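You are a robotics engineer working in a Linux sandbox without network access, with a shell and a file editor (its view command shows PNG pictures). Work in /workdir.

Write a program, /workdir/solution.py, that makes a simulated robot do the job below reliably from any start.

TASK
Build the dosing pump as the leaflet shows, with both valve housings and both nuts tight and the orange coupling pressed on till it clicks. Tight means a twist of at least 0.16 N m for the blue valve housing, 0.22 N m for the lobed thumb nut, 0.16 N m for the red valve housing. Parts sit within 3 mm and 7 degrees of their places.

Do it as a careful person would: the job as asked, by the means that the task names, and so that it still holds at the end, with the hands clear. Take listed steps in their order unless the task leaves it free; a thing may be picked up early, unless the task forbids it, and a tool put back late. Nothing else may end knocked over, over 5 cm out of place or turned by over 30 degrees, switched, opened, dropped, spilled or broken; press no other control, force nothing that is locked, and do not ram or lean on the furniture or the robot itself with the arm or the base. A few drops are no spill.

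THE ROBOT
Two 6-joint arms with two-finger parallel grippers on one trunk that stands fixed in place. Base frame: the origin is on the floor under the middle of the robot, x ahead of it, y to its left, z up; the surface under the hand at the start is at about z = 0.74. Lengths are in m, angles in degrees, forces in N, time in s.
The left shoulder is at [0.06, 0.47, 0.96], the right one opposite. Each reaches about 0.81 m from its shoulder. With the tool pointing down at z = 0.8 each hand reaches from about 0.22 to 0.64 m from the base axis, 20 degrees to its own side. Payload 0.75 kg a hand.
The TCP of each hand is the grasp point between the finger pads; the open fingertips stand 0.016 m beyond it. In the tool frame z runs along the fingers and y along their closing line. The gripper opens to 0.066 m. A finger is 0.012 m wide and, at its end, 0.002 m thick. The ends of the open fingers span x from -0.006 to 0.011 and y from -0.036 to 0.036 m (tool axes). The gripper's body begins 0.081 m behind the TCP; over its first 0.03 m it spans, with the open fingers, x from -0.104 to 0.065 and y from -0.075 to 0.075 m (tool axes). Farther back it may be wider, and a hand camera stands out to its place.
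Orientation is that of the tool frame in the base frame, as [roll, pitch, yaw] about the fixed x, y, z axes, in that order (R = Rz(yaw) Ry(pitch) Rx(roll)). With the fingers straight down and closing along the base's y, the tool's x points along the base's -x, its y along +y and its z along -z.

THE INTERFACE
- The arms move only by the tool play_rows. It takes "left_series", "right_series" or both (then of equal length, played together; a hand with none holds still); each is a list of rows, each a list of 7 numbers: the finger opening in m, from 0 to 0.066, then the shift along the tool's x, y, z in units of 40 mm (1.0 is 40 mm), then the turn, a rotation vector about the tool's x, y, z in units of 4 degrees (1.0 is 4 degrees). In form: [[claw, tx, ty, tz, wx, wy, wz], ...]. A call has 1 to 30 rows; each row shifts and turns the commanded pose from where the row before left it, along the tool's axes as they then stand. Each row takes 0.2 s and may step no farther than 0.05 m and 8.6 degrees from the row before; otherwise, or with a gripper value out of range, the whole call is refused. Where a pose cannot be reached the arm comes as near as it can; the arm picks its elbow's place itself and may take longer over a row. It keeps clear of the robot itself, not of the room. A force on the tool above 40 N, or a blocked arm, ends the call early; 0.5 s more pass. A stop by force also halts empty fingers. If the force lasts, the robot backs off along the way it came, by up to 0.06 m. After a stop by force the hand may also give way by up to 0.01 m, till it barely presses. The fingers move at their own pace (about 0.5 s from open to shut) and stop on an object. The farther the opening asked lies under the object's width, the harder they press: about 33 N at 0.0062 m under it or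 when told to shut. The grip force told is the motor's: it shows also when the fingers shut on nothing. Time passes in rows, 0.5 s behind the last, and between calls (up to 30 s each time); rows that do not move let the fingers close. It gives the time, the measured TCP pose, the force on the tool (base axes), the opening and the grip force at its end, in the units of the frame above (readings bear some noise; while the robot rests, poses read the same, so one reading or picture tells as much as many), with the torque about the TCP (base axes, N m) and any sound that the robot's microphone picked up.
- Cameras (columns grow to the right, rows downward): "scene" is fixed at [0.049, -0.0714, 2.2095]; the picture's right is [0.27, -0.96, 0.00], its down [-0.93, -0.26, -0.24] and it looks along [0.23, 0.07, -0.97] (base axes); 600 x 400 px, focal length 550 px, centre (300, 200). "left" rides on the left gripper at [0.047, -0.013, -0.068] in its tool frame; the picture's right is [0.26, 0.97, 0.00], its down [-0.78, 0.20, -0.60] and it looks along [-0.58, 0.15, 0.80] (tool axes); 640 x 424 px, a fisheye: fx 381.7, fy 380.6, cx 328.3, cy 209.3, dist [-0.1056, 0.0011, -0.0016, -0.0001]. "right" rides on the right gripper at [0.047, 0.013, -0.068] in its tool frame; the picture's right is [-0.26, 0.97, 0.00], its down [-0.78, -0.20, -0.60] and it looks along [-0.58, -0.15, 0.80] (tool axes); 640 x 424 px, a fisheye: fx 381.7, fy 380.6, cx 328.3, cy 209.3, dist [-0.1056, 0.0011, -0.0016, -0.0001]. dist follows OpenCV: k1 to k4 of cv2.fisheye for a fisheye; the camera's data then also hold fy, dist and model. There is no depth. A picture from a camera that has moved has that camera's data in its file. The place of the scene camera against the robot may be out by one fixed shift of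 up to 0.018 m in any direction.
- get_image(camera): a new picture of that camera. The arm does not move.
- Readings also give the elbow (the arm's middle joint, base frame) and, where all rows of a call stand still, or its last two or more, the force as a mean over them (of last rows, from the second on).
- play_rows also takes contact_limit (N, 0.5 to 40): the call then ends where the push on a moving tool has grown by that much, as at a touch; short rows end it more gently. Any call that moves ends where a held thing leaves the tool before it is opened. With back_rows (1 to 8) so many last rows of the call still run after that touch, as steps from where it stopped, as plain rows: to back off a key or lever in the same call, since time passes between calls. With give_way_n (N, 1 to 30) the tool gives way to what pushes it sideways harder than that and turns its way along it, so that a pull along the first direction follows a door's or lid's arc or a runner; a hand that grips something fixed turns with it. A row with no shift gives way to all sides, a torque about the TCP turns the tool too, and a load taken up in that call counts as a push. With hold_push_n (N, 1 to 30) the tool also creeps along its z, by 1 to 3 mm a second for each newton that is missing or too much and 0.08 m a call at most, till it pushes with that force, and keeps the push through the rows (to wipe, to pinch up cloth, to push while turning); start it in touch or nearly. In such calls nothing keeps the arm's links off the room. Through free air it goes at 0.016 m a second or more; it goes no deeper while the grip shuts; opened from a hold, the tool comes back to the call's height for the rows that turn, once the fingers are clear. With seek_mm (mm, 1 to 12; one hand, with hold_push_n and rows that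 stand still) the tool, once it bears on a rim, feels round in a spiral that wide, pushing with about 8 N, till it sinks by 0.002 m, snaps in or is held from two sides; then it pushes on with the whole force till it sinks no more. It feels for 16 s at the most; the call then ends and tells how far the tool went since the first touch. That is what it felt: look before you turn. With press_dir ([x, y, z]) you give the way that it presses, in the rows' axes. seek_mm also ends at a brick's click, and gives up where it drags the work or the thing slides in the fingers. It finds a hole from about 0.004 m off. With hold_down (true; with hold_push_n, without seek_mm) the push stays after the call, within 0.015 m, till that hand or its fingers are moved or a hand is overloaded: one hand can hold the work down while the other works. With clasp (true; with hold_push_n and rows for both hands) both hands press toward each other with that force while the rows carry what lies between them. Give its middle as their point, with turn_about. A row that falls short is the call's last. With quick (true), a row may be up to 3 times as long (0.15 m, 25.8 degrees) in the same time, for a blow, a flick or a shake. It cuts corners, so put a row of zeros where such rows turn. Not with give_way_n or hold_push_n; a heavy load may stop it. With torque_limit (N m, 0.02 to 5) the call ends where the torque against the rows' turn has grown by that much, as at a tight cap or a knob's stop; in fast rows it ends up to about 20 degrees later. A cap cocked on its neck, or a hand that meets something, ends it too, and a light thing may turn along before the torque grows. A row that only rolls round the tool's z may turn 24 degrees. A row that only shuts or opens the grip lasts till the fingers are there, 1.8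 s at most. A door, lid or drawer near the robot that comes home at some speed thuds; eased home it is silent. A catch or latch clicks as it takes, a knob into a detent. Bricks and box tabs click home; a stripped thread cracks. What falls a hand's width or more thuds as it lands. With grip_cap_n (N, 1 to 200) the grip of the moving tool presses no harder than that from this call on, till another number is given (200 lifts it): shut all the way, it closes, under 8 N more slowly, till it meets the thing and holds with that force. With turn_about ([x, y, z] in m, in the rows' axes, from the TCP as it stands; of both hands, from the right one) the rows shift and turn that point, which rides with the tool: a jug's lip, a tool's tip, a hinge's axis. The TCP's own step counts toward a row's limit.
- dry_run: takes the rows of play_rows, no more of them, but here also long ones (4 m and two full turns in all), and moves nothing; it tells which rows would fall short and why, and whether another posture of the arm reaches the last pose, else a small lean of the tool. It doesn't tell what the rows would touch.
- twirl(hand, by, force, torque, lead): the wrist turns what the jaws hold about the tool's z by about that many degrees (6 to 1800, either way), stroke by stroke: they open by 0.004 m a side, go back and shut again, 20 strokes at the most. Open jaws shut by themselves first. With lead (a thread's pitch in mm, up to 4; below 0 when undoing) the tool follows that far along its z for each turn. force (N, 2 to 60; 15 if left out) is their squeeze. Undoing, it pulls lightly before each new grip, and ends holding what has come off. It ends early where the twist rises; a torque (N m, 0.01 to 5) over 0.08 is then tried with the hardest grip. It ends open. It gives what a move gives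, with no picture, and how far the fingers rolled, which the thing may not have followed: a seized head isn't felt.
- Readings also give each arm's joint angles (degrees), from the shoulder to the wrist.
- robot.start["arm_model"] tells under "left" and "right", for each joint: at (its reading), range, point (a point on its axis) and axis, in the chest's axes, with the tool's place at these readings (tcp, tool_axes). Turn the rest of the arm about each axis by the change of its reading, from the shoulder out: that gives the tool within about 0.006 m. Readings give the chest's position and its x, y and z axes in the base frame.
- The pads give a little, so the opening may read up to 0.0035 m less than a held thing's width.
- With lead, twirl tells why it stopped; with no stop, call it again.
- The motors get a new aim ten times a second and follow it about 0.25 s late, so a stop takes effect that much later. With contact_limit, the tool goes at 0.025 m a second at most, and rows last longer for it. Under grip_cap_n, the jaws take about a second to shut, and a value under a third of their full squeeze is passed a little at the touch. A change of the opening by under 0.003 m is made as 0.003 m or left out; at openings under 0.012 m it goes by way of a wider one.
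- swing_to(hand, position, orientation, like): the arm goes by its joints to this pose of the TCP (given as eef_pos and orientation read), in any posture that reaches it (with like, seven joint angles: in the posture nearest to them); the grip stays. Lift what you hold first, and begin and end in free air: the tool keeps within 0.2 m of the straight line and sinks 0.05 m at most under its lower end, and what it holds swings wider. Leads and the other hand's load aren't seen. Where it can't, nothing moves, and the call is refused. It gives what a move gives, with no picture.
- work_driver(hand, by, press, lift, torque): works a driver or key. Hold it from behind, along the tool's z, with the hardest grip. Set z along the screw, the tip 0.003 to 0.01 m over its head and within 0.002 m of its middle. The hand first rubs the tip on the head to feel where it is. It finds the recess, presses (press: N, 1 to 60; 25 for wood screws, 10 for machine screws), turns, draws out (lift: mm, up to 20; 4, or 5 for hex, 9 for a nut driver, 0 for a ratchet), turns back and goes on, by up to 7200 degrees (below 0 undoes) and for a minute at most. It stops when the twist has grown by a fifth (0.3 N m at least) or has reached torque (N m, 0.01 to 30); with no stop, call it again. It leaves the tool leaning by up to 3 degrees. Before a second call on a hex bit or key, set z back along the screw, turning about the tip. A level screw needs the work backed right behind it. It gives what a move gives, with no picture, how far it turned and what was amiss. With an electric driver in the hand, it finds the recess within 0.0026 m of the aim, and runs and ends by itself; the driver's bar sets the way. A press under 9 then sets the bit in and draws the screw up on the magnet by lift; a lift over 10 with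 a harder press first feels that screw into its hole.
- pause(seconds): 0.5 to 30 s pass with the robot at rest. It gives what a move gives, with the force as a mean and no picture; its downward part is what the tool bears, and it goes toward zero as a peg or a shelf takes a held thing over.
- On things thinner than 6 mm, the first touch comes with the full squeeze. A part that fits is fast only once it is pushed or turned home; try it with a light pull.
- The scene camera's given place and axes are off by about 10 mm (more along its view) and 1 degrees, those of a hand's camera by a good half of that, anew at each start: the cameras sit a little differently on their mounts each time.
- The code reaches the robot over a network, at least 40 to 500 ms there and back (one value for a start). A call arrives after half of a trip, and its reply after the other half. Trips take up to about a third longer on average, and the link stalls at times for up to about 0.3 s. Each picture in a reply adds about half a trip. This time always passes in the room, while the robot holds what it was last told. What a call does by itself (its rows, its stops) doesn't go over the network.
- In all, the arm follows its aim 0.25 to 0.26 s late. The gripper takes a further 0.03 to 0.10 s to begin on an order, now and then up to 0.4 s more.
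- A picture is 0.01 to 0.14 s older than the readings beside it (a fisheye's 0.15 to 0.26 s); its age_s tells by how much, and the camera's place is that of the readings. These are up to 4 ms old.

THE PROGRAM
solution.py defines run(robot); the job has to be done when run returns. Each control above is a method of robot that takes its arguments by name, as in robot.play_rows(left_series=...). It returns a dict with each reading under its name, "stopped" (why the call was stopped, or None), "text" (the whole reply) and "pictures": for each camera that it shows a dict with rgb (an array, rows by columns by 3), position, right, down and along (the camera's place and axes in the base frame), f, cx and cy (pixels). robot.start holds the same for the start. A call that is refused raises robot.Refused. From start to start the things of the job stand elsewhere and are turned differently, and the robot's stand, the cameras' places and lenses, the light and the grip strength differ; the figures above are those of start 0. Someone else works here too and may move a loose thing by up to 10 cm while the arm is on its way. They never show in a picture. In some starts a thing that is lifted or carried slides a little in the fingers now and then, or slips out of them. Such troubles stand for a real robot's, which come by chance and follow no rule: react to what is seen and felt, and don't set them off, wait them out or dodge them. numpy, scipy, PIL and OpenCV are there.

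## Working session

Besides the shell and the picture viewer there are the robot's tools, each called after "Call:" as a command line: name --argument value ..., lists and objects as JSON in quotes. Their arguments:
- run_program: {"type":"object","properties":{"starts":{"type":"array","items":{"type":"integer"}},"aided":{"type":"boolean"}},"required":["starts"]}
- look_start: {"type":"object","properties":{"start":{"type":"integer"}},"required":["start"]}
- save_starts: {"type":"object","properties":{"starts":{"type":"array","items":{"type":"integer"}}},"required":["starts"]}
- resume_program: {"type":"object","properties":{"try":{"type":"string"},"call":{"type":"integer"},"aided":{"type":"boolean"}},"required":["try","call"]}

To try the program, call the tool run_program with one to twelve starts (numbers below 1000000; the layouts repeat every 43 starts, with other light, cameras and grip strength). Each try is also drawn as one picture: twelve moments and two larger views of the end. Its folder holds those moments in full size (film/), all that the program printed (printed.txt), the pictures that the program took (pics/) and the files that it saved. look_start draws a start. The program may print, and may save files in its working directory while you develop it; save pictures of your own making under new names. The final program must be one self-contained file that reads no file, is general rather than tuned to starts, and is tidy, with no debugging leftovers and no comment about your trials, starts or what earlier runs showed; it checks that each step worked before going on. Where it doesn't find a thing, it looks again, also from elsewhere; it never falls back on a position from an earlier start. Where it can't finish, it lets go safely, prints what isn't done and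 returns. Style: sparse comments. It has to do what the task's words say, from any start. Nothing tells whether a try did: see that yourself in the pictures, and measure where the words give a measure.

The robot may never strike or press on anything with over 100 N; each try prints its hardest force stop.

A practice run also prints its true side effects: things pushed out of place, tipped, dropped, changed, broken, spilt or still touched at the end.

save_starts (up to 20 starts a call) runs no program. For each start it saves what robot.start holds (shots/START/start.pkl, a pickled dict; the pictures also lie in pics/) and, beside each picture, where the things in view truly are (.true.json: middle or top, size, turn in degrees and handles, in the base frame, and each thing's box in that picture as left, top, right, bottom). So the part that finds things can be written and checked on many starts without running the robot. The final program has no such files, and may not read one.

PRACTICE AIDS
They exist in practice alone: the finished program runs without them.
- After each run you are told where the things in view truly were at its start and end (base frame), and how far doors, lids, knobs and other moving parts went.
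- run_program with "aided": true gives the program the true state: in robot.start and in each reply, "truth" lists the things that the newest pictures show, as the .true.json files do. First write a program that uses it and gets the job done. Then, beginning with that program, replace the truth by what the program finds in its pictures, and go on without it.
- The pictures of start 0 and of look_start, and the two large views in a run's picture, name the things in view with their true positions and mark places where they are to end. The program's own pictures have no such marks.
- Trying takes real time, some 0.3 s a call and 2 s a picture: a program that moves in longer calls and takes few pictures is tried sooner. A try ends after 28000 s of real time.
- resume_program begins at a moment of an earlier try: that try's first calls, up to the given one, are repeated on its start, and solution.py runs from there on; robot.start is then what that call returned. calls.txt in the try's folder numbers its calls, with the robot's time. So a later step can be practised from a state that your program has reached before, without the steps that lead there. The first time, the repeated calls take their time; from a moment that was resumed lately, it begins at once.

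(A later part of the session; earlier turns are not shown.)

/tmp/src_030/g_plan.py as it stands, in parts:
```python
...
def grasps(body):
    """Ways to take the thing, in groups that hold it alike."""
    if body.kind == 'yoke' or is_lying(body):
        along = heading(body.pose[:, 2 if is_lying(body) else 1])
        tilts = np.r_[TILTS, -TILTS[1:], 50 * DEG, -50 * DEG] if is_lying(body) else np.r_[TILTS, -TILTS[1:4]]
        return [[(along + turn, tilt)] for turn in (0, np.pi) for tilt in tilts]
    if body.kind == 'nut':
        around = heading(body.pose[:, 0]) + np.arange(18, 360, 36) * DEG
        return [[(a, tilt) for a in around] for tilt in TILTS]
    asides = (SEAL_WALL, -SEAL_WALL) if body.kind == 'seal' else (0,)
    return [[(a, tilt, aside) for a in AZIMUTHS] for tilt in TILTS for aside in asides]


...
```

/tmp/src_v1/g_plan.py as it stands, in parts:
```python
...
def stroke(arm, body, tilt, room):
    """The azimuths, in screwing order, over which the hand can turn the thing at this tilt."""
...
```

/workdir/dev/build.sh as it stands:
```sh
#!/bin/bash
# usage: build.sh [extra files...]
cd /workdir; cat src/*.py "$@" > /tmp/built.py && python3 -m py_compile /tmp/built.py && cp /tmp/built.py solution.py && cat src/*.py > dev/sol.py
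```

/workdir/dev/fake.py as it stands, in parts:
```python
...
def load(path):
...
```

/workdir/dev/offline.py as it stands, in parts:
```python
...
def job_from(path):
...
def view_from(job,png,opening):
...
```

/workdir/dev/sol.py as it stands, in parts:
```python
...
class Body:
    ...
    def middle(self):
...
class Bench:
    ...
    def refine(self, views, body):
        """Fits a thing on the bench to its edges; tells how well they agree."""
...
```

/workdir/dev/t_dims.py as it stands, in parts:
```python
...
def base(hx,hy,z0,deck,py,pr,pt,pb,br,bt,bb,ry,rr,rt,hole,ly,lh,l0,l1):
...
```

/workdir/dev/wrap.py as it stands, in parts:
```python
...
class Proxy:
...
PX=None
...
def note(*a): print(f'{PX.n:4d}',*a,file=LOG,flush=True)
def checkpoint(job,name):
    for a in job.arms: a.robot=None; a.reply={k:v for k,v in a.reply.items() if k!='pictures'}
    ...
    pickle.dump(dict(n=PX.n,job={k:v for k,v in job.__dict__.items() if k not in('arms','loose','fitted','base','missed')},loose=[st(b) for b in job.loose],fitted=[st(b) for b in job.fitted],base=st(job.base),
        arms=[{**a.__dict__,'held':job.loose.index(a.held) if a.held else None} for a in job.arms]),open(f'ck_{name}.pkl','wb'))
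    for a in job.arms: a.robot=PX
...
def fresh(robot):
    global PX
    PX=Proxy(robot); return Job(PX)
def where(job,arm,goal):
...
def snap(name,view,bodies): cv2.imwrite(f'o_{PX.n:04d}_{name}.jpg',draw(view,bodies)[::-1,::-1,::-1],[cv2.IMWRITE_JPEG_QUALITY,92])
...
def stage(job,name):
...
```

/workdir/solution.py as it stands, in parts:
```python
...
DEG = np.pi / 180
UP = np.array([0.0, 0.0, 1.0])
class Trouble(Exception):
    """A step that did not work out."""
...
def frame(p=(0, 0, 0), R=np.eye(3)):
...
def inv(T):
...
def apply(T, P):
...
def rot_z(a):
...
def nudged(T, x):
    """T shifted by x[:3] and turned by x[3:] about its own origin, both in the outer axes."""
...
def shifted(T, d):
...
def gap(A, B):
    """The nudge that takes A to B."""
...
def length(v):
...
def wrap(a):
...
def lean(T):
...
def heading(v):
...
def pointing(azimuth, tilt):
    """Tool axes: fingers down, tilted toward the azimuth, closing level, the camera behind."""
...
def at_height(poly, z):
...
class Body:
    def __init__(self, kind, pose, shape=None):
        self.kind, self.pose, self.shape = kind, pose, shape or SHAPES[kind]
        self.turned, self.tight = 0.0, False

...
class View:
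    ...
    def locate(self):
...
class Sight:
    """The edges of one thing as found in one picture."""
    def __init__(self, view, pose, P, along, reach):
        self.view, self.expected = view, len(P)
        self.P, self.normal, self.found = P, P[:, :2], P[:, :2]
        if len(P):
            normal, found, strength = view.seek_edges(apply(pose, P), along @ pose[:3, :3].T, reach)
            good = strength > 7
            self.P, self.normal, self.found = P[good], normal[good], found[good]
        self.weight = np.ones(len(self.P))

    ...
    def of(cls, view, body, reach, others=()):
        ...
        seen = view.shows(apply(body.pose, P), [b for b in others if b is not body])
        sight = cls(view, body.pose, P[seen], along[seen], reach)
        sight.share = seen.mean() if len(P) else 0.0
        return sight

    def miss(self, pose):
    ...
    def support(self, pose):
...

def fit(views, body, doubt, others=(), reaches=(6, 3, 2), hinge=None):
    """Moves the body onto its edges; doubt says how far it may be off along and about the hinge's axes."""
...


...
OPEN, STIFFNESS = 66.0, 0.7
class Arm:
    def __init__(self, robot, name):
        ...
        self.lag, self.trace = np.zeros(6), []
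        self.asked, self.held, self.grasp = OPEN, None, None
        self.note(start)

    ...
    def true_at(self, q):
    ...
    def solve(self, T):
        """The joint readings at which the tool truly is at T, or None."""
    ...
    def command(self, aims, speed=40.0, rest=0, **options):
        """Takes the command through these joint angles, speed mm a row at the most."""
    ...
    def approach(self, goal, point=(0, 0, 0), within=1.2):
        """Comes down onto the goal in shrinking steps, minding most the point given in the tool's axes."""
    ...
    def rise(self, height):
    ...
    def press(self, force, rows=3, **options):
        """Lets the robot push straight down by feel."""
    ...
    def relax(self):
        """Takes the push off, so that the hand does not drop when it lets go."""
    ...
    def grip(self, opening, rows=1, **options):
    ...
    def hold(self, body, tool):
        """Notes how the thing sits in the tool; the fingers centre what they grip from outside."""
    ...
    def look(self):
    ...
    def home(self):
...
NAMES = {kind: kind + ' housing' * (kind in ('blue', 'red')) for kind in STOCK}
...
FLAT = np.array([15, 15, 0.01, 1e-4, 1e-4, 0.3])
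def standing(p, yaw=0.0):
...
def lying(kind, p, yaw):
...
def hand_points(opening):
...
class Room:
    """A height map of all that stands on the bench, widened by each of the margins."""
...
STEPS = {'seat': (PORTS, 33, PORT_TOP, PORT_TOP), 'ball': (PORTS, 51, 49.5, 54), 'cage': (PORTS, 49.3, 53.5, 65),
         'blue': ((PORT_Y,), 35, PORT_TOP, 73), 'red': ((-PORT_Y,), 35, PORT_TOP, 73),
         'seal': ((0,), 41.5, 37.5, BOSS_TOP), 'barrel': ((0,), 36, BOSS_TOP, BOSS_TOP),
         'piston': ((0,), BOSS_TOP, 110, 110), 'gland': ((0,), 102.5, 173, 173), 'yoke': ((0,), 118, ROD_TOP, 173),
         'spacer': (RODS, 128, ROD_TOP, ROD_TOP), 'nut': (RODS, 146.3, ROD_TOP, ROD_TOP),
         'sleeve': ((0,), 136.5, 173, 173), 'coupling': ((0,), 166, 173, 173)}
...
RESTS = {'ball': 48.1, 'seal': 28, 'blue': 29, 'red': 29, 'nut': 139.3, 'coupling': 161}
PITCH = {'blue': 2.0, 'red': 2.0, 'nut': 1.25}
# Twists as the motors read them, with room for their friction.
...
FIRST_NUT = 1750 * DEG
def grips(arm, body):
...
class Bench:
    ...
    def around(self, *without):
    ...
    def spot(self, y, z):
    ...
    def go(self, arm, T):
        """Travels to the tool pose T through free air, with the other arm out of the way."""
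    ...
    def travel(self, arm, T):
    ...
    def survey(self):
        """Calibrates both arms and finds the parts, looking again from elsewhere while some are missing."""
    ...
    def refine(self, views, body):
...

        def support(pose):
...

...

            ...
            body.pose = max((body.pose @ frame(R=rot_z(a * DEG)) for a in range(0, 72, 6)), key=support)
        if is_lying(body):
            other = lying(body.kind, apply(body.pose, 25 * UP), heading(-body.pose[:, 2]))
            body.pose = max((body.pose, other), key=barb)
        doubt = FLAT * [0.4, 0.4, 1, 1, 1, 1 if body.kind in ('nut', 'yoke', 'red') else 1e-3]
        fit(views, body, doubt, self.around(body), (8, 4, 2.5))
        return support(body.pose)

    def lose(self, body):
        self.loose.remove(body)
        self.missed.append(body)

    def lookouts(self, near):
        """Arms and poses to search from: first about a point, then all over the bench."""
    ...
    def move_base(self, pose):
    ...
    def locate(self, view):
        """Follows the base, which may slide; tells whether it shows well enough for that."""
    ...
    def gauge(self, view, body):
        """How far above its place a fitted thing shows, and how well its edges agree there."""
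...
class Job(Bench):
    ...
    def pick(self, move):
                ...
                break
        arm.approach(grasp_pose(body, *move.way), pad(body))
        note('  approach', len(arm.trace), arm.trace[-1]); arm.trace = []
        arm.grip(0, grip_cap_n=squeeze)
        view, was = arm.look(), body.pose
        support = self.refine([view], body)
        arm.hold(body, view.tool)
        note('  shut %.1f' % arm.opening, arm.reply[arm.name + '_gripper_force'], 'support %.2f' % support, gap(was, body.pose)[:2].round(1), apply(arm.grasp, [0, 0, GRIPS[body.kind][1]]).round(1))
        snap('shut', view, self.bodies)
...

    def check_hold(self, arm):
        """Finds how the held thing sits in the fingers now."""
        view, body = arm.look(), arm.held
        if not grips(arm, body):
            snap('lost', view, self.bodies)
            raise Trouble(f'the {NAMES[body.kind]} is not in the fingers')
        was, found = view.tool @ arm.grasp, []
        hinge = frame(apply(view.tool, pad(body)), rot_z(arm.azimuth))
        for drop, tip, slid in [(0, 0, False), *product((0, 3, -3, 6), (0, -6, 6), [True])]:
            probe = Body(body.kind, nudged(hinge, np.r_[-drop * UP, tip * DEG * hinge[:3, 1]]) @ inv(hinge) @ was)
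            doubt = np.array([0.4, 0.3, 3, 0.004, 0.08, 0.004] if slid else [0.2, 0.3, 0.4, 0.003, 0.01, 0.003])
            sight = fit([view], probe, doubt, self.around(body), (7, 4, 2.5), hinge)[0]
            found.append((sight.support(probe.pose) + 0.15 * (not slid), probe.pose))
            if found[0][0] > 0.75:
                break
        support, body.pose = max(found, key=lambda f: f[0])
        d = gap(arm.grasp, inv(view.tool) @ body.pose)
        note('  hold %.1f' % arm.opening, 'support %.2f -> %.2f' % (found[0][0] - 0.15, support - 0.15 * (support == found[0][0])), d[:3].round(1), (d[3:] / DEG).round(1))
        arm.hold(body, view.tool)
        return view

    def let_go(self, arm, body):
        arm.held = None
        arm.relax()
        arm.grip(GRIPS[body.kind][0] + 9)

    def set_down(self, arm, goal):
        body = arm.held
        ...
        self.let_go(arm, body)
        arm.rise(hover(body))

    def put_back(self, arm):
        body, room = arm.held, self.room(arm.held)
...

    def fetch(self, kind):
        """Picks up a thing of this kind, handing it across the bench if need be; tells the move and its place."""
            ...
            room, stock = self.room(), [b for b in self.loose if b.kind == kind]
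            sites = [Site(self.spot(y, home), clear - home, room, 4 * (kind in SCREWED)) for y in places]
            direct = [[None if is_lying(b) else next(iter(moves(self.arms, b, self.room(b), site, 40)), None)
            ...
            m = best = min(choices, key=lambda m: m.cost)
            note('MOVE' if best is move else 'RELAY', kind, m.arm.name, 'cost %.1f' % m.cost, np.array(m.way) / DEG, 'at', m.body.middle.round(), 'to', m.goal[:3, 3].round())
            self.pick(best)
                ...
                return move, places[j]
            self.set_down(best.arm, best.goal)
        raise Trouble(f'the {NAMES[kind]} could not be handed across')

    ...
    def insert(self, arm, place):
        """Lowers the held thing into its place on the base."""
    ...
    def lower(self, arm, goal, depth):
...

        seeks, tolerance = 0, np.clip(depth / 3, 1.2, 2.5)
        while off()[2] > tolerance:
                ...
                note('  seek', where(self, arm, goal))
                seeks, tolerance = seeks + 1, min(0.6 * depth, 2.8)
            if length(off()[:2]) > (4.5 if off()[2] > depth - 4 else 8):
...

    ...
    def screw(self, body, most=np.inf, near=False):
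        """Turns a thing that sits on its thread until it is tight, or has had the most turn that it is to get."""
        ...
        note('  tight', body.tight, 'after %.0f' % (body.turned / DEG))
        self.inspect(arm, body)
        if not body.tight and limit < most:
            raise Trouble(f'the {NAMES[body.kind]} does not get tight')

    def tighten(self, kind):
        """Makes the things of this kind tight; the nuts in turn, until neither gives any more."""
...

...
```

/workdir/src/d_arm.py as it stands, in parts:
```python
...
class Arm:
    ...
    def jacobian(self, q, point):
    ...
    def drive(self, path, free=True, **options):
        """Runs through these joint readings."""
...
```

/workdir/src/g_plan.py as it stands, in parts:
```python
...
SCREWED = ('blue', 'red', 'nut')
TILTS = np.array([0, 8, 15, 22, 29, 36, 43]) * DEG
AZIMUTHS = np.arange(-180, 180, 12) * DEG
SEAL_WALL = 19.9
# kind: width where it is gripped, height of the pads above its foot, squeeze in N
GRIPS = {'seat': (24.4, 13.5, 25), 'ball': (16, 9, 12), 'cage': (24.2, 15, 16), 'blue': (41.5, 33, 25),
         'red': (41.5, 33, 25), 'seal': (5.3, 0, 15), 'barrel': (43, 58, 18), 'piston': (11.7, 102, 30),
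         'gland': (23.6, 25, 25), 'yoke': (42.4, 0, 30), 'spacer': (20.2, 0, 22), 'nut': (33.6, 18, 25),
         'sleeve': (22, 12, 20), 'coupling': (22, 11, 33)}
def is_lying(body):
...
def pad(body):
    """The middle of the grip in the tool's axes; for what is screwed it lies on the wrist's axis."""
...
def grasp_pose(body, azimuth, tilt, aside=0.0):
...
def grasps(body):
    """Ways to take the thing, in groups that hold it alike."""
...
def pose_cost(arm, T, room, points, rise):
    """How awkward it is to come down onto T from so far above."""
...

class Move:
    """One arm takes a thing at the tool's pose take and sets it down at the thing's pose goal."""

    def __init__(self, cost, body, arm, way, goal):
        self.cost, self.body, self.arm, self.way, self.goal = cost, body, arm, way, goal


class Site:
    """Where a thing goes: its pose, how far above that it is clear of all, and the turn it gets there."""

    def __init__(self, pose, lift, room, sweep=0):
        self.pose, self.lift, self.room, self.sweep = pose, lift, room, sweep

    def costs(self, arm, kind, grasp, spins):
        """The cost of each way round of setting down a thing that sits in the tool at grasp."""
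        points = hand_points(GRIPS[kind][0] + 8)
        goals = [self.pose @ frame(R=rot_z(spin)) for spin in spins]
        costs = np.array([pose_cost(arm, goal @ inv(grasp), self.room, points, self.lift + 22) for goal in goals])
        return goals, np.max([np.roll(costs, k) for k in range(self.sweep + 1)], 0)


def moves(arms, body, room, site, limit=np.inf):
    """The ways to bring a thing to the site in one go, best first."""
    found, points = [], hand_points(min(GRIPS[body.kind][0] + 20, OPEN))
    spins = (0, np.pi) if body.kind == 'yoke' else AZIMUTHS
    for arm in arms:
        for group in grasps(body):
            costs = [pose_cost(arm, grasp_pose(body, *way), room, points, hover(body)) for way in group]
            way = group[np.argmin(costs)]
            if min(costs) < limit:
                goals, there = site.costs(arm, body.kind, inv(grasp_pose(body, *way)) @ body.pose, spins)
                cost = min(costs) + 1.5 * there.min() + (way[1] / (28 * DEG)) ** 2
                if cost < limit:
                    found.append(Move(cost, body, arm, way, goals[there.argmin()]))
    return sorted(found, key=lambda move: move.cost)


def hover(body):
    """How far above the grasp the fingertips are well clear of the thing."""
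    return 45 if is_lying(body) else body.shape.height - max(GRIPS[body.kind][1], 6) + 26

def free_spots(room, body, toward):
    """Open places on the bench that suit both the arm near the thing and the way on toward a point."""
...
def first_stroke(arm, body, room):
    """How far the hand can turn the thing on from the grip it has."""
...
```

```bash
cd /workdir; cat > dev/ed.py <<'E'
def sub(path,a,b,n=1):
    path='/workdir/src/'+{'a':'a_geometry','b':'b_shapes','c':'c_vision','d':'d_arm','e':'e_find','f':'f_room','g':'g_plan','h':'h_job'}[path]+'.py'
    s=open(path).read(); assert s.count(a)>=1,(path,a); assert n!=1 or s.count(a)==1,('many',a); open(path,'w').write(s.replace(a,b))
def between(path,a,b,new):
    path='/workdir/src/'+{'a':'a_geometry','b':'b_shapes','c':'c_vision','d':'d_arm','e':'e_find','f':'f_room','g':'g_plan','h':'h_job'}[path]+'.py'
    s=open(path).read(); i=s.index(a); j=s.index(b,i+1) if b else len(s); open(path,'w').write(s[:i]+new+s[j:])
E
cd dev; python3 - <<'E'
from ed import *
sub('c',"""        self.P, self.normal, self.found = P, P[:, :2], P[:, :2]
""","""        self.P, self.along, self.normal, self.found = P, along, P[:, :2], P[:, :2]
""")
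sub('c',"self.P, self.normal, self.found = P[good], normal[good], found[good]","self.P, self.along, self.normal, self.found = P[good], along[good], normal[good], found[good]")
sub('c',"""        sight = cls(view, body.pose, P[seen], along[seen], reach)
        sight.share = seen.mean() if len(P) else 0.0
        return sight
""","""        return cls(view, body.pose, P[seen], along[seen], reach)
""")
sub('c',"""def fit(views, body""",'''class Traced:
    """A thing's outline just as one picture shows it, free of the model's small faults."""

    def __init__(self, view, body, others):
        sight, self.height = Sight.of(view, body, 3, others), body.shape.height
        miss = sight.miss(body.pose)
        across = at_height(sight.normal, 0) @ view.pose[:3, :3].T @ body.pose[:3, :3]
        sight.P = sight.P + across
        P = sight.P - across * (1 + miss / (sight.miss(body.pose) - miss))[:, None]
        self.P, self.along = P[abs(miss) < 2.5], sight.along[abs(miss) < 2.5]

    def outline(self, eye, step):
        return self.P, self.along


def fit(views, body''')
sub('b',"self.turned, self.tight = 0.0, False","self.turned, self.tight, self.tried = 0.0, False, []")
sub('d',"self.asked, self.held, self.grasp = OPEN, None, None","self.asked, self.held, self.grasp, self.traced = OPEN, None, None, None")

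between('g','class Move:','def hover','''class Move:
    """One arm takes a thing in a certain way and brings it to the site."""

    def __init__(self, cost, body, arm, way, site):
        self.cost, self.body, self.arm, self.way, self.site = cost, body, arm, way, site


class Site:
    """Where a thing goes: its pose, how far above that it is clear of all, and whether it is turned there."""

    def __init__(self, pose, lift, room, screwed=False):
        self.pose, self.lift, self.room, self.screwed = pose, lift, room, screwed

    def best(self, arm, kind, grasp):
        """The cost and pose of the best way round to set down a thing that sits in the tool at grasp."""
        points = hand_points(GRIPS[kind][0] + 8)
        goals = [self.pose @ frame(R=rot_z(spin)) for spin in ((0, np.pi) if kind == 'yoke' else AZIMUTHS)]
        costs = np.array([pose_cost(arm, goal @ inv(grasp), self.room, points, self.lift + 22) for goal in goals])
        if self.screwed:
            ahead = np.array([np.roll(costs, k) for k in range(12)])
            costs = ahead[:5].max(0) + 0.25 * (np.maximum.accumulate(ahead) > 12).sum(0)
        return costs.min(), goals[costs.argmin()]


def moves(arms, body, room, site, limit=np.inf):
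    """The ways to bring a thing to the site in one go, best first; those that have failed count as worse."""
    found, points = [], hand_points(min(GRIPS[body.kind][0] + 20, OPEN))
    for arm, group in product(arms, grasps(body)):
        costs = [pose_cost(arm, grasp_pose(body, *way), room, points, hover(body))
                 + 3 * sum(a is arm and abs(wrap(w[0] - way[0])) < 0.6 for a, w in body.tried) for way in group]
        way = group[np.argmin(costs)]
        if min(costs) < limit:
            there, _ = site.best(arm, body.kind, inv(grasp_pose(body, *way)) @ body.pose)
            cost = min(costs) + 1.5 * there + (way[1] / (28 * DEG)) ** 2
            if cost < limit:
                found.append(Move(cost, body, arm, way, site))
    return sorted(found, key=lambda move: move.cost)


''')
s=open('/workdir/src/g_plan.py').read().rstrip()+'''


def press_pose(body, azimuth, tilt):
    """The shut fingertips on the thing's top."""
    axes = pointing(azimuth, tilt)
    return frame(apply(body.pose, body.shape.height * UP) - axes @ TIP, axes)


def best_press(arms, body, room):
    points = hand_points(0)
    cost, arm, way = min(((pose_cost(arm, press_pose(body, *way), room, points, 20) + (way[1] / (8 * DEG)) ** 2, arm, way)
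                          for arm in arms for way in product(AZIMUTHS, TILTS[:5])), key=lambda c: c[0])
    if cost == np.inf:
        raise Trouble(f'no way to press on the {NAMES[body.kind]}')
    return arm, way


'''
open('/workdir/src/g_plan.py','w').write(s)
sub('g',"SEAL_WALL = 19.9\n","SEAL_WALL, TIP = 19.9, np.array([4.5, 0, 16])\n")

between('h',"        if body.kind == 'nut':\n            body.pose = max(","    def lose","""        if is_lying(body):
            other = lying(body.kind, apply(body.pose, 25 * UP), heading(-body.pose[:, 2]))
            body.pose = max((body.pose, other), key=barb)
        doubt = FLAT * [0.4, 0.4, 1, 1, 1, 1 if body.kind in ('nut', 'yoke', 'red') else 1e-3]
        spins = np.arange(0, 72, 12) * DEG if body.kind == 'nut' else [0]
        probes = [Body(body.kind, body.pose @ frame(R=rot_z(spin))) for spin in spins]
        for probe in probes:
            fit(views, probe, doubt, self.around(body), (8, 4, 2.5))
        body.pose = max((probe.pose for probe in probes), key=support)
        return support(body.pose)

""")
sub('h',"""        arm.approach(grasp_pose(body, *move.way), pad(body))
        note('  approach', len(arm.trace), arm.trace[-1]); arm.trace = []
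""","""        body.tried.append((arm, move.way))
        arm.approach(grasp_pose(body, *move.way), pad(body))
        note('  approach', len(arm.trace), arm.trace[-1]); arm.trace = []
        if length(gap(arm.pose, grasp_pose(body, *move.way))[:3]) > 5:
            raise Trouble(f'the fingers did not get round the {NAMES[body.kind]}')
""")
sub('h',"""        arm.hold(body, view.tool)
        note('  shut""","""        arm.traced = Traced(view, body, self.around(body))
        arm.hold(body, view.tool)
        note('  shut""")
between('h',"        was, found = view.tool @ arm.grasp, []","    def let_go","""        was, found = view.tool @ arm.grasp, []
        hinge = frame(apply(view.tool, pad(body)), rot_z(arm.azimuth))
        for drop, tip, slid in [(0, 0, False), *product((0, 3, -3, 6), (0, -6, 6), [True])]:
            start = nudged(hinge, np.r_[-drop * UP, tip * DEG * hinge[:3, 1]]) @ inv(hinge) @ was
            probe = Body(body.kind, start, arm.traced)
            doubt = np.array([0.4, 0.3, 3, 0.004, 0.08, 0.004] if slid else [0.2, 0.3, 0.4, 0.003, 0.01, 0.003])
            sight = fit([view], probe, doubt, self.around(body), (7, 4, 2.5), hinge)[0]
            found.append((sight.support(probe.pose) + 0.12 * (not slid), probe.pose))
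            if found[0][0] > 0.9:
                break
        support, body.pose = max(found, key=lambda f: f[0])
        d = gap(arm.grasp, inv(view.tool) @ body.pose)
        note('  hold %.1f' % arm.opening, 'n', len(arm.traced.P), 'support %.2f -> %.2f' % (found[0][0] - 0.12, support - 0.12 * (support == found[0][0])), d[:3].round(1), (d[3:] / DEG).round(1), 'est lean %.1f foot' % (lean(body.pose) / DEG), body.pose[:3, 3].round(1))
        if support > found[0][0] or support < 0.6:
            snap('slid', view, self.bodies)
        arm.hold(body, view.tool)
        return view

""")
between('h',"    def set_down","    def fetch","""    def goal(self, arm, site):
        cost, goal = site.best(arm, arm.held.kind, arm.grasp)
        if cost == np.inf:
            raise Trouble(f'the {NAMES[arm.held.kind]} sits badly in the fingers')
        return goal

    def set_down(self, arm, site):
        body, goal = arm.held, self.goal(arm, site)
        self.go(arm, shifted(goal, 25 * UP) @ inv(arm.grasp))
        self.check_hold(arm)
        arm.approach(shifted(goal, UP) @ inv(arm.grasp), arm.grasp[:3, 3], 2.5); arm.trace = []
        arm.press(1, rows=2)
        pose = arm.pose @ arm.grasp
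        note('  touch', where(self, arm, goal))
        body.pose = standing(pose[:3, 3], heading(pose[:, 0]))
        self.let_go(arm, body)
        arm.rise(hover(body))

    def put_back(self, arm):
        body, room = arm.held, self.room(arm.held)
        for _, p in zip(range(8), free_spots(room, body, body.middle)):
            site = Site(standing(p), 0, room)
            if site.best(arm, body.kind, arm.grasp)[0] < 30:
                return self.set_down(arm, site)
        raise Trouble(f'no room to put the {NAMES[body.kind]} down')

""")
sub('h',"room, 4 * (kind in SCREWED))","room, kind in SCREWED)")
sub('h',"'to', m.goal[:3, 3].round())","'to', m.site.pose[:3, 3].round())")
sub('h',"self.set_down(best.arm, best.goal)","self.set_down(best.arm, best.site)\n            body.tried = []")
sub('h',"seeks, tolerance = 0, np.clip(depth / 3, 1.2, 2.5)","seeks, tolerance = 0, np.clip(depth / 3, 1.6, 2.5)")
sub('h',"min(0.6 * depth, 2.8)","min(0.75 * depth, 2.8)")
sub('h',"""            if not grips(arm, body):
                raise Trouble(f'the {NAMES[body.kind]} has come off')""","""            if not grips(arm, body):
                self.unfit(body)
                raise Trouble(f'the {NAMES[body.kind]} has come off')""")
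between('h',"    def tighten",None,'''    def fasten(self, kind):
        """Clicks the coupling on, or tightens; the nuts in turn, until neither gives any more."""
        bodies = [b for b in self.fitted if b.kind == kind]
        if kind == 'coupling':
            return self.click(bodies[0])
        if kind == 'nut' and bodies[0].turned < FIRST_NUT - 30 * DEG and not bodies[0].tight:
            self.screw(bodies[0], FIRST_NUT)
        for k in range(6 * (not self.todo[kind])):
            body = bodies[-1 - k % len(bodies)]
            before = body.turned
            self.screw(body, near=body.tight)
            if len(bodies) == 1 or (k > 0 and body.turned - before < 90 * DEG):
                return

    def click(self, body):
        arm, way = best_press(self.arms, body, self.room(body))
        note('  click', arm.name, np.array(way) / DEG)
        self.go(arm, shifted(press_pose(body, *way), 18 * UP))
        view = arm.look()
        self.locate(view)
        arm.grip(0, grip_cap_n=200)
        arm.approach(shifted(press_pose(body, *way), 1.5 * UP), TIP, 0.8); arm.trace = []
        start = apply(arm.pose, TIP)
        for force in (6, 14, 22, 30, 30):
            arm.press(force, rows=8)
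            note('  click', force, (apply(arm.pose, TIP) - start).round(1), arm.force, arm.moment, (arm.lag / DEG))
            body.tight = 'click' in arm.reply['text']
            if body.tight or length(apply(arm.pose, TIP) - start) > 12:
                break
        snap('click', arm.look(), self.bodies)
        while not body.tight and arm.force[2] < 45 and length(apply(arm.pose, TIP) - start) < 12:
            done = arm.command([arm.joints + arm.lag + np.eye(6)[1] * 0.4 * DEG], rest=1)
            note('  push', (apply(arm.pose, TIP) - start).round(1), arm.force, arm.moment)
            body.tight = 'click' in arm.reply['text']
            if not done:
                break
        arm.relax()
        arm.rise(20)
        arm.grip(OPEN)
        if not body.tight:
            raise Trouble('the coupling does not click')
        body.pose = self.spot(0, RESTS['coupling'])
        self.inspect(arm, body)

    def inspect(self, arm, body):
        view = arm.look()
        self.locate(view)
        self.gauge(view, body)
        snap('done', view, self.bodies)

    def unfit(self, body):
        self.fitted.remove(body)
        self.missed.append(body)
        self.todo[body.kind].append(min(STEPS[body.kind][0], key=lambda y: length(self.spot(y, 0)[:3, 3] - body.middle)))

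    def install(self, kind):
        move, y = self.fetch(kind)
        arm, body = move.arm, move.body
        place = inv(self.base.pose) @ self.goal(arm, move.site)
        self.insert(arm, place)
        self.loose.remove(body)
        self.fitted.append(body)
        self.todo[kind].remove(y)
        body.pose, arm.held = self.base.pose @ place, None
        if kind in SCREWED:
            self.stroke(arm, body, first_stroke(arm, body, self.room(body)), False)
        else:
            self.let_go(arm, body)
        if kind in ('ball', 'seal'):
            body.pose = self.spot(y, RESTS[kind])
        arm.rise(hover(body))
        self.inspect(arm, body)

    def recover(self):
        """Frees the hands after a step has failed; what they still hold goes back on the bench."""
        for arm in self.arms:
            body = arm.held
            if body:
                arm.grip(0, rows=4)
                body.pose = arm.pose @ arm.grasp
                if grips(arm, body):
                    self.put_back(arm)
                else:
                    arm.held = None
                    self.lose(body)
            if arm.asked == 0:
                arm.relax()
                arm.grip(arm.opening + 9)
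                arm.rise(30)

    def unfinished(self, kind):
        return bool(self.todo[kind]) or (kind in FASTENED and not all(b.tight for b in self.fitted if b.kind == kind))

    def build(self):
        for kind in STEPS:
            failures = 0
            while self.unfinished(kind):
                try:
                    self.recover()
                    if self.todo[kind]:
                        self.install(kind)
                    if kind in FASTENED:
                        self.fasten(kind)
                except Trouble as trouble:
                    note('TROUBLE', trouble)
                    failures += 1
                    if failures > 4 or 'to be seen' in str(trouble):
                        raise
            stage(self, kind)

    def withdraw(self):
        try:
            self.recover()
        except Trouble as trouble:
            print(f'While clearing up: {trouble}.')
        for arm in self.arms:
            try:
                self.travel(arm, arm.true_at(arm.home()))
            except Trouble:
                arm.rise(80)


def main(job):
    try:
        if job.base is None:
            job.survey()
            stage(job, 'survey')
        job.build()
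        print('The pump is built.')
    except Trouble as trouble:
        print(f'Stopped: {trouble}. Not done:', ', '.join(NAMES[kind] for kind in STEPS if job.unfinished(kind)))
    finally:
        job.withdraw()
''')
sub('h',"""        self.inspect(arm, body)
        if not body.tight and limit""","""        arm.rise(hover(body))
        self.inspect(arm, body)
        if not body.tight and limit""")
sub('h',"PITCH = {","FASTENED = SCREWED + ('coupling',)\nPITCH = {")
E
cd /workdir; python3 - <<'E'
s=open('dev/wrap.py').read()
s=s.replace("'held':job.loose.index(a.held) if a.held else None}","'traced':None,'held':job.loose.index(a.held) if a.held else None}")
s=s.replace("PX=Proxy(robot); return Job(PX)","PX=Proxy(robot); note('START clock',time.strftime('%H:%M:%S')); return Job(PX)")
open('dev/wrap.py','w').write(s)
E
cat > dev/m.py <<'E'
def run(robot):
    main(fresh(robot))
E
dev/build.sh dev/wrap.py dev/m.py; python3 -m pyflakes solution.py 2>&1 | head; cat > /tmp/t.py <<'E'
import sys; sys.path.insert(0,'/workdir/dev')
from offline import *
job=job_from('/workdir/runs/030_start0/ck_spacer.pkl'); job.missed=[]
import os
fs=sorted((int(f.split('_')[0]),f) for f in os.listdir('/workdir/runs/031_start0/pics') if f.endswith('png')); print([f for _,f in fs][:8],[f for _,f in fs][-8:])
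E
python3 /tmp/t.py
```

```text
python3.13: No module named pyflakes
['1027_right.png', '1030_right.png', '1038_right.png', '1041_right.png', '1044_right.png', '1057_right.png', '1067_right.png', '1075_right.png'] ['1510_right.png', '1515_right.png', '1518_right.png', '1527_right.png', '1530_right.png', '1533_right.png', '1538_right.png', '1547_right.png']
```

```bash
cd /workdir; cat > /tmp/t.py <<'E'
import sys; sys.path.insert(0,'/workdir/dev')
from offline import *
import sol
sol.note=print
for kind,pics,op,p in (('nut',[1030,1038,1041,1044,1057,1067],32.5,(333,-254)),('coupling',[1518,1527,1530,1533,1538],20.8,(297,-179))):
    job=job_from('/workdir/runs/030_start0/ck_spacer.pkl'); job.missed=[]; arm=job.arms[1]
    body=min((b for b in job.loose if b.kind==kind),key=lambda b:length(b.middle[:2]-p))
    V=lambda n,o=op:view_from(job,f'/workdir/runs/031_start0/pics/{n}_right.png',o)
    print(job.refine([V(pics[0],op+20)],body),body.pose[:3,3])
    v=V(pics[1]); print(job.refine([v],body),body.pose[:3,3]); arm.traced=Traced(v,body,job.around(body)); arm.hold(body,v.tool)
    for n in pics[2:]:
        v=V(n); arm.look=lambda:v; t=time.time(); job.check_hold(arm)
arm,way=best_press(job.arms,Body('coupling',job.spot(0,166)),job.room()); print(arm.name,np.array(way)/DEG)
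E
python3 /tmp/t.py
```

```text
0.673469387755102 [ 333.23 -255.22  740.  ]
0.6052631578947368 [ 332.35 -253.66  740.  ]
  hold 32.5 n 123 support 0.75 -> 0.75 [ 0.2 -0.  -0.1] [ 0.  -0.1 -0. ] est lean 0.5 foot [ 329.7 -256.4  765.1]
  hold 32.5 n 123 support 0.72 -> 0.72 [ 0.1 -0.  -0. ] [ 0.  -0.2  0. ] est lean 3.6 foot [ 424.2 -100.1  904.2]
  hold 32.5 n 123 support 0.50 -> 0.66 [ 2.1 -0.   0.4] [ 0.   4.8 -0.2] est lean 4.4 foot [ 433.6 -111.3  899.1]
  hold 32.5 n 123 support 0.60 -> 0.75 [-0.7  0.1 -0.1] [ 0.  -3.8  0. ] est lean 1.1 foot [ 426.4 -102.2  887. ]
0.554945054945055 [ 296.84 -178.98  740.  ]
0.567741935483871 [ 295.94 -177.21  740.  ]
  hold 20.8 n 132 support 0.86 -> 0.86 [-0.1  0.   0.1] [-0.  -0.1  0. ] est lean 0.3 foot [ 296.1 -178.9  765.3]
  hold 20.8 n 132 support 0.89 -> 0.89 [-0. -0.  0.] [-0.  -0.1 -0. ] est lean 2.5 foot [424.6 -52.3 930.2]
  hold 20.8 n 132 support 0.87 -> 0.87 [0.1 0.  0. ] [-0.   0.2  0. ] est lean 2.7 foot [427.1 -53.1 908. ]Traceback (most recent call last):
  File "/tmp/t.py", line 13, in <module>
    arm,way=best_press(job.arms,Body('coupling',job.spot(0,166)),job.room()); print(arm.name,np.array(way)/DEG)
            ~~~~~~~~~~^^^^^^^^^^^^^^^^^^^^^^^^^^^^^^^^^^^^^^^^^^^^^^^^^^^^^^
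  File "/workdir/dev/sol.py", line 1269, in best_press
    raise Trouble(f'no way to press on the {NAMES[body.kind]}')
sol.Trouble: no way to press on the coupling
```

```bash
cd /workdir; cat > /tmp/t.py <<'E'
import sys; sys.path.insert(0,'/workdir/dev')
from offline import *
job=job_from('/workdir/runs/031_start0/ck_sleeve.pkl'.replace('XX','')) if 0 else job_from('/workdir/runs/030_start0/ck_spacer.pkl'); job.missed=[]
for p in ((427,-52),(524,0),(524,48),(382,-200),(524,-200),(382,48)):
    job.move_base(standing(p))
    arm,way=best_press(job.arms,Body('coupling',job.spot(0,166)),Room(job.ground,job.fitted+[job.base])); print(p,arm.name,np.array(way)/DEG, arm.solve(press_pose(Body('coupling',job.spot(0,166)),*way))/DEG)
for kind in ('nut','sleeve'):
    b=next(b for b in job.loose if b.kind==kind); t=time.time()
    m=moves(job.arms,b,job.room(b),Site(job.spot(48,146),3,job.room(),kind in SCREWED),40); print(len(m),m[0].cost,time.time()-t)
print([ (a.name,T[:3,3].round()) for a,T in list(job.lookouts(np.array([600,0,750.])))[:4]])
E
python3 /tmp/t.py
python3 - <<'E'
import ast,builtins,sys
src=open('/workdir/solution.py').read(); t=ast.parse(src)
defined=set(dir(builtins))
for n in ast.walk(t):
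    if isinstance(n,(ast.FunctionDef,ast.ClassDef)): defined.add(n.name)
    elif isinstance(n,ast.Name) and isinstance(n.ctx,ast.Store): defined.add(n.id)
    elif isinstance(n,ast.arg): defined.add(n.arg)
    elif isinstance(n,(ast.Import,ast.ImportFrom)): defined|={(a.asname or a.name) for a in n.names}
    elif isinstance(n,ast.ExceptHandler) and n.name: defined.add(n.name)
print({n.id for n in ast.walk(t) if isinstance(n,ast.Name)}-defined)
E
```

```text
(427, -52) right [48.  8.] [48.53 37.97 54.58  1.68 78.61  0.76]
(524, 0) left [-48.  29.] [-44.94  47.    42.88  -0.49  61.79   6.24]
(524, 48) left [-36.  22.] [-43.22  43.96  46.41   4.07  68.44  -5.02]
(382, -200) right [36.  0.] [39.74 15.51 91.    1.82 72.65  3.94]
(524, -200) right [36.  0.] [30.03 40.99 48.91  1.84 89.27 -5.76]
(382, 48) left [-48.   0.] [-52.71  39.24  52.42   1.16  89.03  -1.94]
3 11.39737132215681 0.1579275131225586
4 5.569397678419619 0.14927887916564941
[('left', array([513.,  76., 955.])), ('left', array([250., 520., 975.])), ('left', array([430., 520., 975.])), ('left', array([500., 330., 975.]))]
set()
```

```bash
cd /workdir; cat > dev/m2.py <<'E'
def run(robot):
    job=fresh(robot); arm=job.arms[0]; rec=[]
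    arm.drive([arm.home()])
    arm.grip(0,grip_cap_n=200)
    T=frame((290,255,756),pointing(-35*DEG,20*DEG))
    arm.drive([arm.solve(shifted(T,50*UP))],rest=2)
    arm.approach(shifted(T,12*UP),TIP)
    cmd=arm.joints+arm.lag
    def go(d):
        nonlocal cmd
        arm.lag=cmd-arm.joints; cmd=cmd+np.array(d)*DEG; ok=arm.command([cmd],rest=4)
        J=arm.jacobian(arm.joints,arm.read[:3,3]); J[:3]/=1000
        tau=-J.T@np.r_[arm.force,arm.moment]; rec.append((cmd.copy(),arm.joints.copy(),tau))
        note(ok,(cmd-arm.joints)/DEG,tau,arm.force,apply(arm.read,TIP).round(1))
    for k in range(40):
        go([0,1.0,0,0,0,0])
        if arm.force[2]>20: break
    for i,d in enumerate((0.6,1,1,3,3,3)):
        for s in (1,1,-2,-1,-1,2): go(np.eye(6)[i]*d*s*(0.5 if i==1 else 1))
    pickle.dump(rec,open('rec.pkl','wb'))
    arm.relax(); arm.rise(40)
E
dev/build.sh dev/wrap.py dev/m2.py
```

```text
(no output)
```

Call:
run_program --starts '[0,43,86]'

```text
start 0: the program crashed; ended at 5 s after 2 calls; force stops 0; side effects: none; picture: runs/032_start0/film.png
truly, at the start (base frame, m): valve seat middle [0.314, -0.034, 0.75], turned -112.0 degrees; ball cage middle [0.251, -0.158, 0.751], turned 132.0 degrees; brass spacer middle [0.586, -0.173, 0.745], turned 118.0 degrees; valve seat middle [0.463, 0.46, 0.75], turned 104.0 degrees; valve ball middle [0.328, -0.109, 0.748], turned 100.0 degrees; ball cage middle [0.594, 0.192, 0.751], turned -46.0 degrees; brass spacer middle [0.267, -0.231, 0.745], turned -31.0 degrees; barrel seal middle [0.598, 0.082, 0.744], turned -136.0 degrees; pump barrel middle [0.355, 0.393, 0.777], turned -92.0 degrees; pump piston middle [0.57, -0.07, 0.805], turned 78.0 degrees; rod gland middle [0.466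, -0.273, 0.757], turned 128.0 degrees; pump yoke middle [0.287, -0.443, 0.745], turned 44.0 degrees; stroke sleeve middle [0.399, -0.301, 0.751], turned 3.0 degrees; blue valve housing middle [0.427, 0.316, 0.765], turned 36.0 degrees; lobed thumb nut middle [0.438, -0.411, 0.752], turned 111.0 degrees; red valve housing middle [0.463, 0.238, 0.761], turned 49.0 degrees
truly, at the end (base frame, m): valve seat middle [0.314, -0.034, 0.75], turned -112.0 degrees; ball cage middle [0.251, -0.158, 0.751], turned 132.0 degrees; brass spacer middle [0.586, -0.173, 0.745], turned 118.0 degrees; valve seat middle [0.463, 0.46, 0.75], turned 104.0 degrees; valve ball middle [0.328, -0.109, 0.748], turned 100.0 degrees; ball cage middle [0.594, 0.192, 0.751], turned -46.0 degrees; brass spacer middle [0.267, -0.231, 0.745], turned -31.0 degrees; barrel seal middle [0.598, 0.082, 0.744], turned -136.0 degrees; pump barrel middle [0.355, 0.393, 0.777], turned -92.0 degrees; pump piston middle [0.57, -0.07, 0.805], turned 78.0 degrees; rod gland middle [0.466, -0.273, 0.757], turned 128.0 degrees; pump yoke middle [0.287, -0.443, 0.745], turned 44.0 degrees; stroke sleeve middle [0.399, -0.301, 0.751], turned 3.0 degrees; blue valve housing middle [0.427, 0.316, 0.765], turned 36.0 degrees; lobed thumb nut middle [0.438, -0.411, 0.752], turned 111.0 degrees; red valve housing middle [0.463, 0.238, 0.761], turned 49.0 degrees
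Traceback (most recent call last):
  File "solution.py", line 1914, in run
    arm.drive([arm.solve(shifted(T,50*UP))],rest=2)
    ~~~~~~~~~^^^^^^^^^^^^^^^^^^^^^^^^^^^^^^^^^^^^^^
  File "solution.py", line 630, in drive
    lag = np.where(abs(q - last) > 0.1 * DEG, np.sign(q - last) * self.band(q), lag)
                       ~~^~~~~~
TypeError: unsupported operand type(s) for -: 'NoneType' and 'float'

start 43: the program crashed; ended at 5 s after 2 calls; force stops 0; side effects: none; picture: runs/032_start43/film.png
truly, at the start (base frame, m): valve seat middle [0.314, -0.034, 0.75], turned -112.0 degrees; valve ball middle [0.625, 0.315, 0.748], turned -26.0 degrees; ball cage middle [0.251, -0.158, 0.751], turned 132.0 degrees; brass spacer middle [0.586, -0.173, 0.745], turned 118.0 degrees; valve seat middle [0.463, 0.46, 0.75], turned 104.0 degrees; valve ball middle [0.328, -0.109, 0.748], turned 100.0 degrees; ball cage middle [0.594, 0.192, 0.751], turned -46.0 degrees; brass spacer middle [0.267, -0.231, 0.745], turned -31.0 degrees; barrel seal middle [0.598, 0.082, 0.744], turned -137.0 degrees; pump barrel middle [0.355, 0.393, 0.777], turned -92.0 degrees; pump piston middle [0.57, -0.07, 0.805], turned 78.0 degrees; rod gland middle [0.466, -0.273, 0.757], turned 128.0 degrees; pump yoke middle [0.287, -0.443, 0.745], turned 44.0 degrees; stroke sleeve middle [0.399, -0.301, 0.751], turned 3.0 degrees; blue valve housing middle [0.427, 0.316, 0.765], turned 36.0 degrees; lobed thumb nut middle [0.438, -0.411, 0.752], turned 111.0 degrees
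truly, at the end (base frame, m): valve seat middle [0.314, -0.034, 0.75], turned -112.0 degrees; valve ball middle [0.625, 0.315, 0.748], turned -26.0 degrees; ball cage middle [0.251, -0.158, 0.751], turned 132.0 degrees; brass spacer middle [0.586, -0.173, 0.745], turned 118.0 degrees; valve seat middle [0.463, 0.46, 0.75], turned 104.0 degrees; valve ball middle [0.328, -0.109, 0.748], turned 100.0 degrees; ball cage middle [0.594, 0.192, 0.751], turned -46.0 degrees; brass spacer middle [0.267, -0.231, 0.745], turned -31.0 degrees; barrel seal middle [0.598, 0.082, 0.744], turned -137.0 degrees; pump barrel middle [0.355, 0.393, 0.777], turned -92.0 degrees; pump piston middle [0.57, -0.07, 0.805], turned 78.0 degrees; rod gland middle [0.466, -0.273, 0.757], turned 128.0 degrees; pump yoke middle [0.287, -0.443, 0.745], turned 44.0 degrees; stroke sleeve middle [0.399, -0.301, 0.751], turned 3.0 degrees; blue valve housing middle [0.427, 0.316, 0.765], turned 36.0 degrees; lobed thumb nut middle [0.438, -0.411, 0.752], turned 111.0 degrees
Traceback (most recent call last):
  File "solution.py", line 1914, in run
    arm.drive([arm.solve(shifted(T,50*UP))],rest=2)
    ~~~~~~~~~^^^^^^^^^^^^^^^^^^^^^^^^^^^^^^^^^^^^^^
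  File "solution.py", line 630, in drive
    lag = np.where(abs(q - last) > 0.1 * DEG, np.sign(q - last) * self.band(q), lag)
                       ~~^~~~~~
TypeError: unsupported operand type(s) for -: 'NoneType' and 'float'

start 86: the program crashed; ended at 4 s after 2 calls; force stops 0; side effects: none; picture: runs/032_start86/film.png
truly, at the start (base frame, m): valve seat middle [0.314, -0.034, 0.75], turned -112.0 degrees; valve ball middle [0.625, 0.315, 0.748], turned -26.0 degrees; ball cage middle [0.251, -0.158, 0.751], turned 132.0 degrees; brass spacer middle [0.586, -0.173, 0.745], turned 118.0 degrees; valve seat middle [0.463, 0.46, 0.75], turned 104.0 degrees; valve ball middle [0.328, -0.109, 0.748], turned 100.0 degrees; ball cage middle [0.594, 0.192, 0.751], turned -46.0 degrees; brass spacer middle [0.267, -0.231, 0.745], turned -31.0 degrees; barrel seal middle [0.598, 0.082, 0.744], turned -137.0 degrees; pump barrel middle [0.355, 0.393, 0.777], turned -92.0 degrees; pump piston middle [0.57, -0.07, 0.805], turned 78.0 degrees; rod gland middle [0.466, -0.273, 0.757], turned 128.0 degrees; pump yoke middle [0.287, -0.443, 0.745], turned 44.0 degrees; stroke sleeve middle [0.399, -0.301, 0.751], turned 3.0 degrees; blue valve housing middle [0.427, 0.316, 0.765], turned 36.0 degrees; lobed thumb nut middle [0.438, -0.411, 0.752], turned 111.0 degrees
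truly, at the end (base frame, m): valve seat middle [0.314, -0.034, 0.75], turned -112.0 degrees; valve ball middle [0.625, 0.315, 0.748], turned -26.0 degrees; ball cage middle [0.251, -0.158, 0.751], turned 132.0 degrees; brass spacer middle [0.586, -0.173, 0.745], turned 118.0 degrees; valve seat middle [0.463, 0.46, 0.75], turned 104.0 degrees; valve ball middle [0.328, -0.109, 0.748], turned 100.0 degrees; ball cage middle [0.594, 0.192, 0.751], turned -46.0 degrees; brass spacer middle [0.267, -0.231, 0.745], turned -31.0 degrees; barrel seal middle [0.598, 0.082, 0.744], turned -137.0 degrees; pump barrel middle [0.355, 0.393, 0.777], turned -92.0 degrees; pump piston middle [0.57, -0.07, 0.805], turned 78.0 degrees; rod gland middle [0.466, -0.273, 0.757], turned 128.0 degrees; pump yoke middle [0.287, -0.443, 0.745], turned 44.0 degrees; stroke sleeve middle [0.399, -0.301, 0.751], turned 3.0 degrees; blue valve housing middle [0.427, 0.316, 0.765], turned 36.0 degrees; lobed thumb nut middle [0.438, -0.411, 0.752], turned 111.0 degrees
Traceback (most recent call last):
  File "solution.py", line 1914, in run
    arm.drive([arm.solve(shifted(T,50*UP))],rest=2)
    ~~~~~~~~~^^^^^^^^^^^^^^^^^^^^^^^^^^^^^^^^^^^^^^
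  File "solution.py", line 630, in drive
    lag = np.where(abs(q - last) > 0.1 * DEG, np.sign(q - last) * self.band(q), lag)
                       ~~^~~~~~
TypeError: unsupported operand type(s) for -: 'NoneType' and 'float'
```

```bash
cd /workdir; head -1 runs/032*/log.txt; python3 - <<'E'
import pickle,glob,numpy as np
np.set_printoptions(precision=2,suppress=True,linewidth=200)
for f in sorted(glob.glob('/workdir/runs/032*/rec.pkl')):
    r=pickle.load(open(f,'rb')); lag=np.array([c-q for c,q,t in r]); tau=np.array([t for c,q,t in r])
    out=[]
    for i in range(6):
        p=np.polyfit(lag[:,i],tau[:,i],1); out.append((round(p[0],1),round(p[1],2),round(np.std(tau[:,i]-np.polyval(p,lag[:,i])),2)))
    print([tuple(map(float,o)) for o in out])
E
cut -c1-170 runs/032_start0/log.txt | head -30
```

```text
==> runs/032_start0/log.txt <==
   0 START clock 09:17:57

==> runs/032_start43/log.txt <==
   0 START clock 09:17:56

==> runs/032_start86/log.txt <==
   0 START clock 09:17:56
   0 START clock 09:17:57
```

```bash
cd /workdir; sed -i 's/frame((290,255,756),pointing(-35\*DEG,20\*DEG))/frame((535,385,756),pointing(-10*DEG,20*DEG))/; s/arm.drive(\[arm.solve(shifted(T,50\*UP))\],rest=2)/arm.drive([arm.solve(shifted(T,180*UP)),arm.solve(shifted(T,50*UP))],rest=2)/' dev/m2.py; dev/build.sh dev/wrap.py dev/m2.py; cd dev; python3 - <<'E'
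from offline import *
job=job_from('/workdir/runs/030_start0/ck_spacer.pkl'); T=frame((535,385,756),pointing(-10*DEG,20*DEG))
print([job.arms[0].solve(shifted(T,h*UP))/DEG for h in (0,50,180)])
E
```

```text
[array([-10.12,  34.58, 105.25,   1.29,  20.62,   2.13]), array([-10.14,  27.8 , 104.99,   1.15,  27.66,   2.28]), array([-10.18,  14.79,  97.  ,   0.98,  48.67,   2.46])]
```

Call:
resume_program --try "032_start0" --call 1

```text
start 0: the program ran to its end; ended at 89 s after 49 calls; force stops 2, the hardest at 46 N; side effects: none; picture: runs/033_start0/film.png
truly, at the start (base frame, m): valve seat middle [0.314, -0.034, 0.75], turned -112.0 degrees; ball cage middle [0.251, -0.158, 0.751], turned 132.0 degrees; brass spacer middle [0.586, -0.173, 0.745], turned 118.0 degrees; valve seat middle [0.463, 0.46, 0.75], turned 104.0 degrees; valve ball middle [0.328, -0.109, 0.748], turned 100.0 degrees; ball cage middle [0.594, 0.192, 0.751], turned -46.0 degrees; brass spacer middle [0.267, -0.231, 0.745], turned -31.0 degrees; barrel seal middle [0.598, 0.082, 0.744], turned -136.0 degrees; pump barrel middle [0.355, 0.393, 0.777], turned -92.0 degrees; pump piston middle [0.57, -0.07, 0.805], turned 78.0 degrees; rod gland middle [0.466, -0.273, 0.757], turned 128.0 degrees; pump yoke middle [0.287, -0.443, 0.745], turned 44.0 degrees; stroke sleeve middle [0.399, -0.301, 0.751], turned 3.0 degrees; blue valve housing middle [0.427, 0.316, 0.765], turned 36.0 degrees; lobed thumb nut middle [0.438, -0.411, 0.752], turned 111.0 degrees; red valve housing middle [0.463, 0.238, 0.761], turned 49.0 degrees
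truly, at the end (base frame, m): valve seat middle [0.314, -0.034, 0.75], turned -112.0 degrees; ball cage middle [0.251, -0.158, 0.751], turned 132.0 degrees; brass spacer middle [0.586, -0.173, 0.745], turned 118.0 degrees; valve seat middle [0.463, 0.46, 0.75], turned 104.0 degrees; valve ball middle [0.328, -0.109, 0.748], turned 100.0 degrees; ball cage middle [0.594, 0.192, 0.751], turned -46.0 degrees; brass spacer middle [0.267, -0.231, 0.745], turned -31.0 degrees; barrel seal middle [0.598, 0.082, 0.744], turned -136.0 degrees; pump barrel middle [0.355, 0.393, 0.777], turned -92.0 degrees; pump piston middle [0.57, -0.07, 0.805], turned 78.0 degrees; rod gland middle [0.466, -0.273, 0.757], turned 128.0 degrees; pump yoke middle [0.287, -0.443, 0.745], turned 44.0 degrees; stroke sleeve middle [0.399, -0.301, 0.751], turned 3.0 degrees; blue valve housing middle [0.427, 0.316, 0.765], turned 36.0 degrees; lobed thumb nut middle [0.438, -0.411, 0.752], turned 111.0 degrees; red valve housing middle [0.463, 0.238, 0.761], turned 49.0 degrees
```

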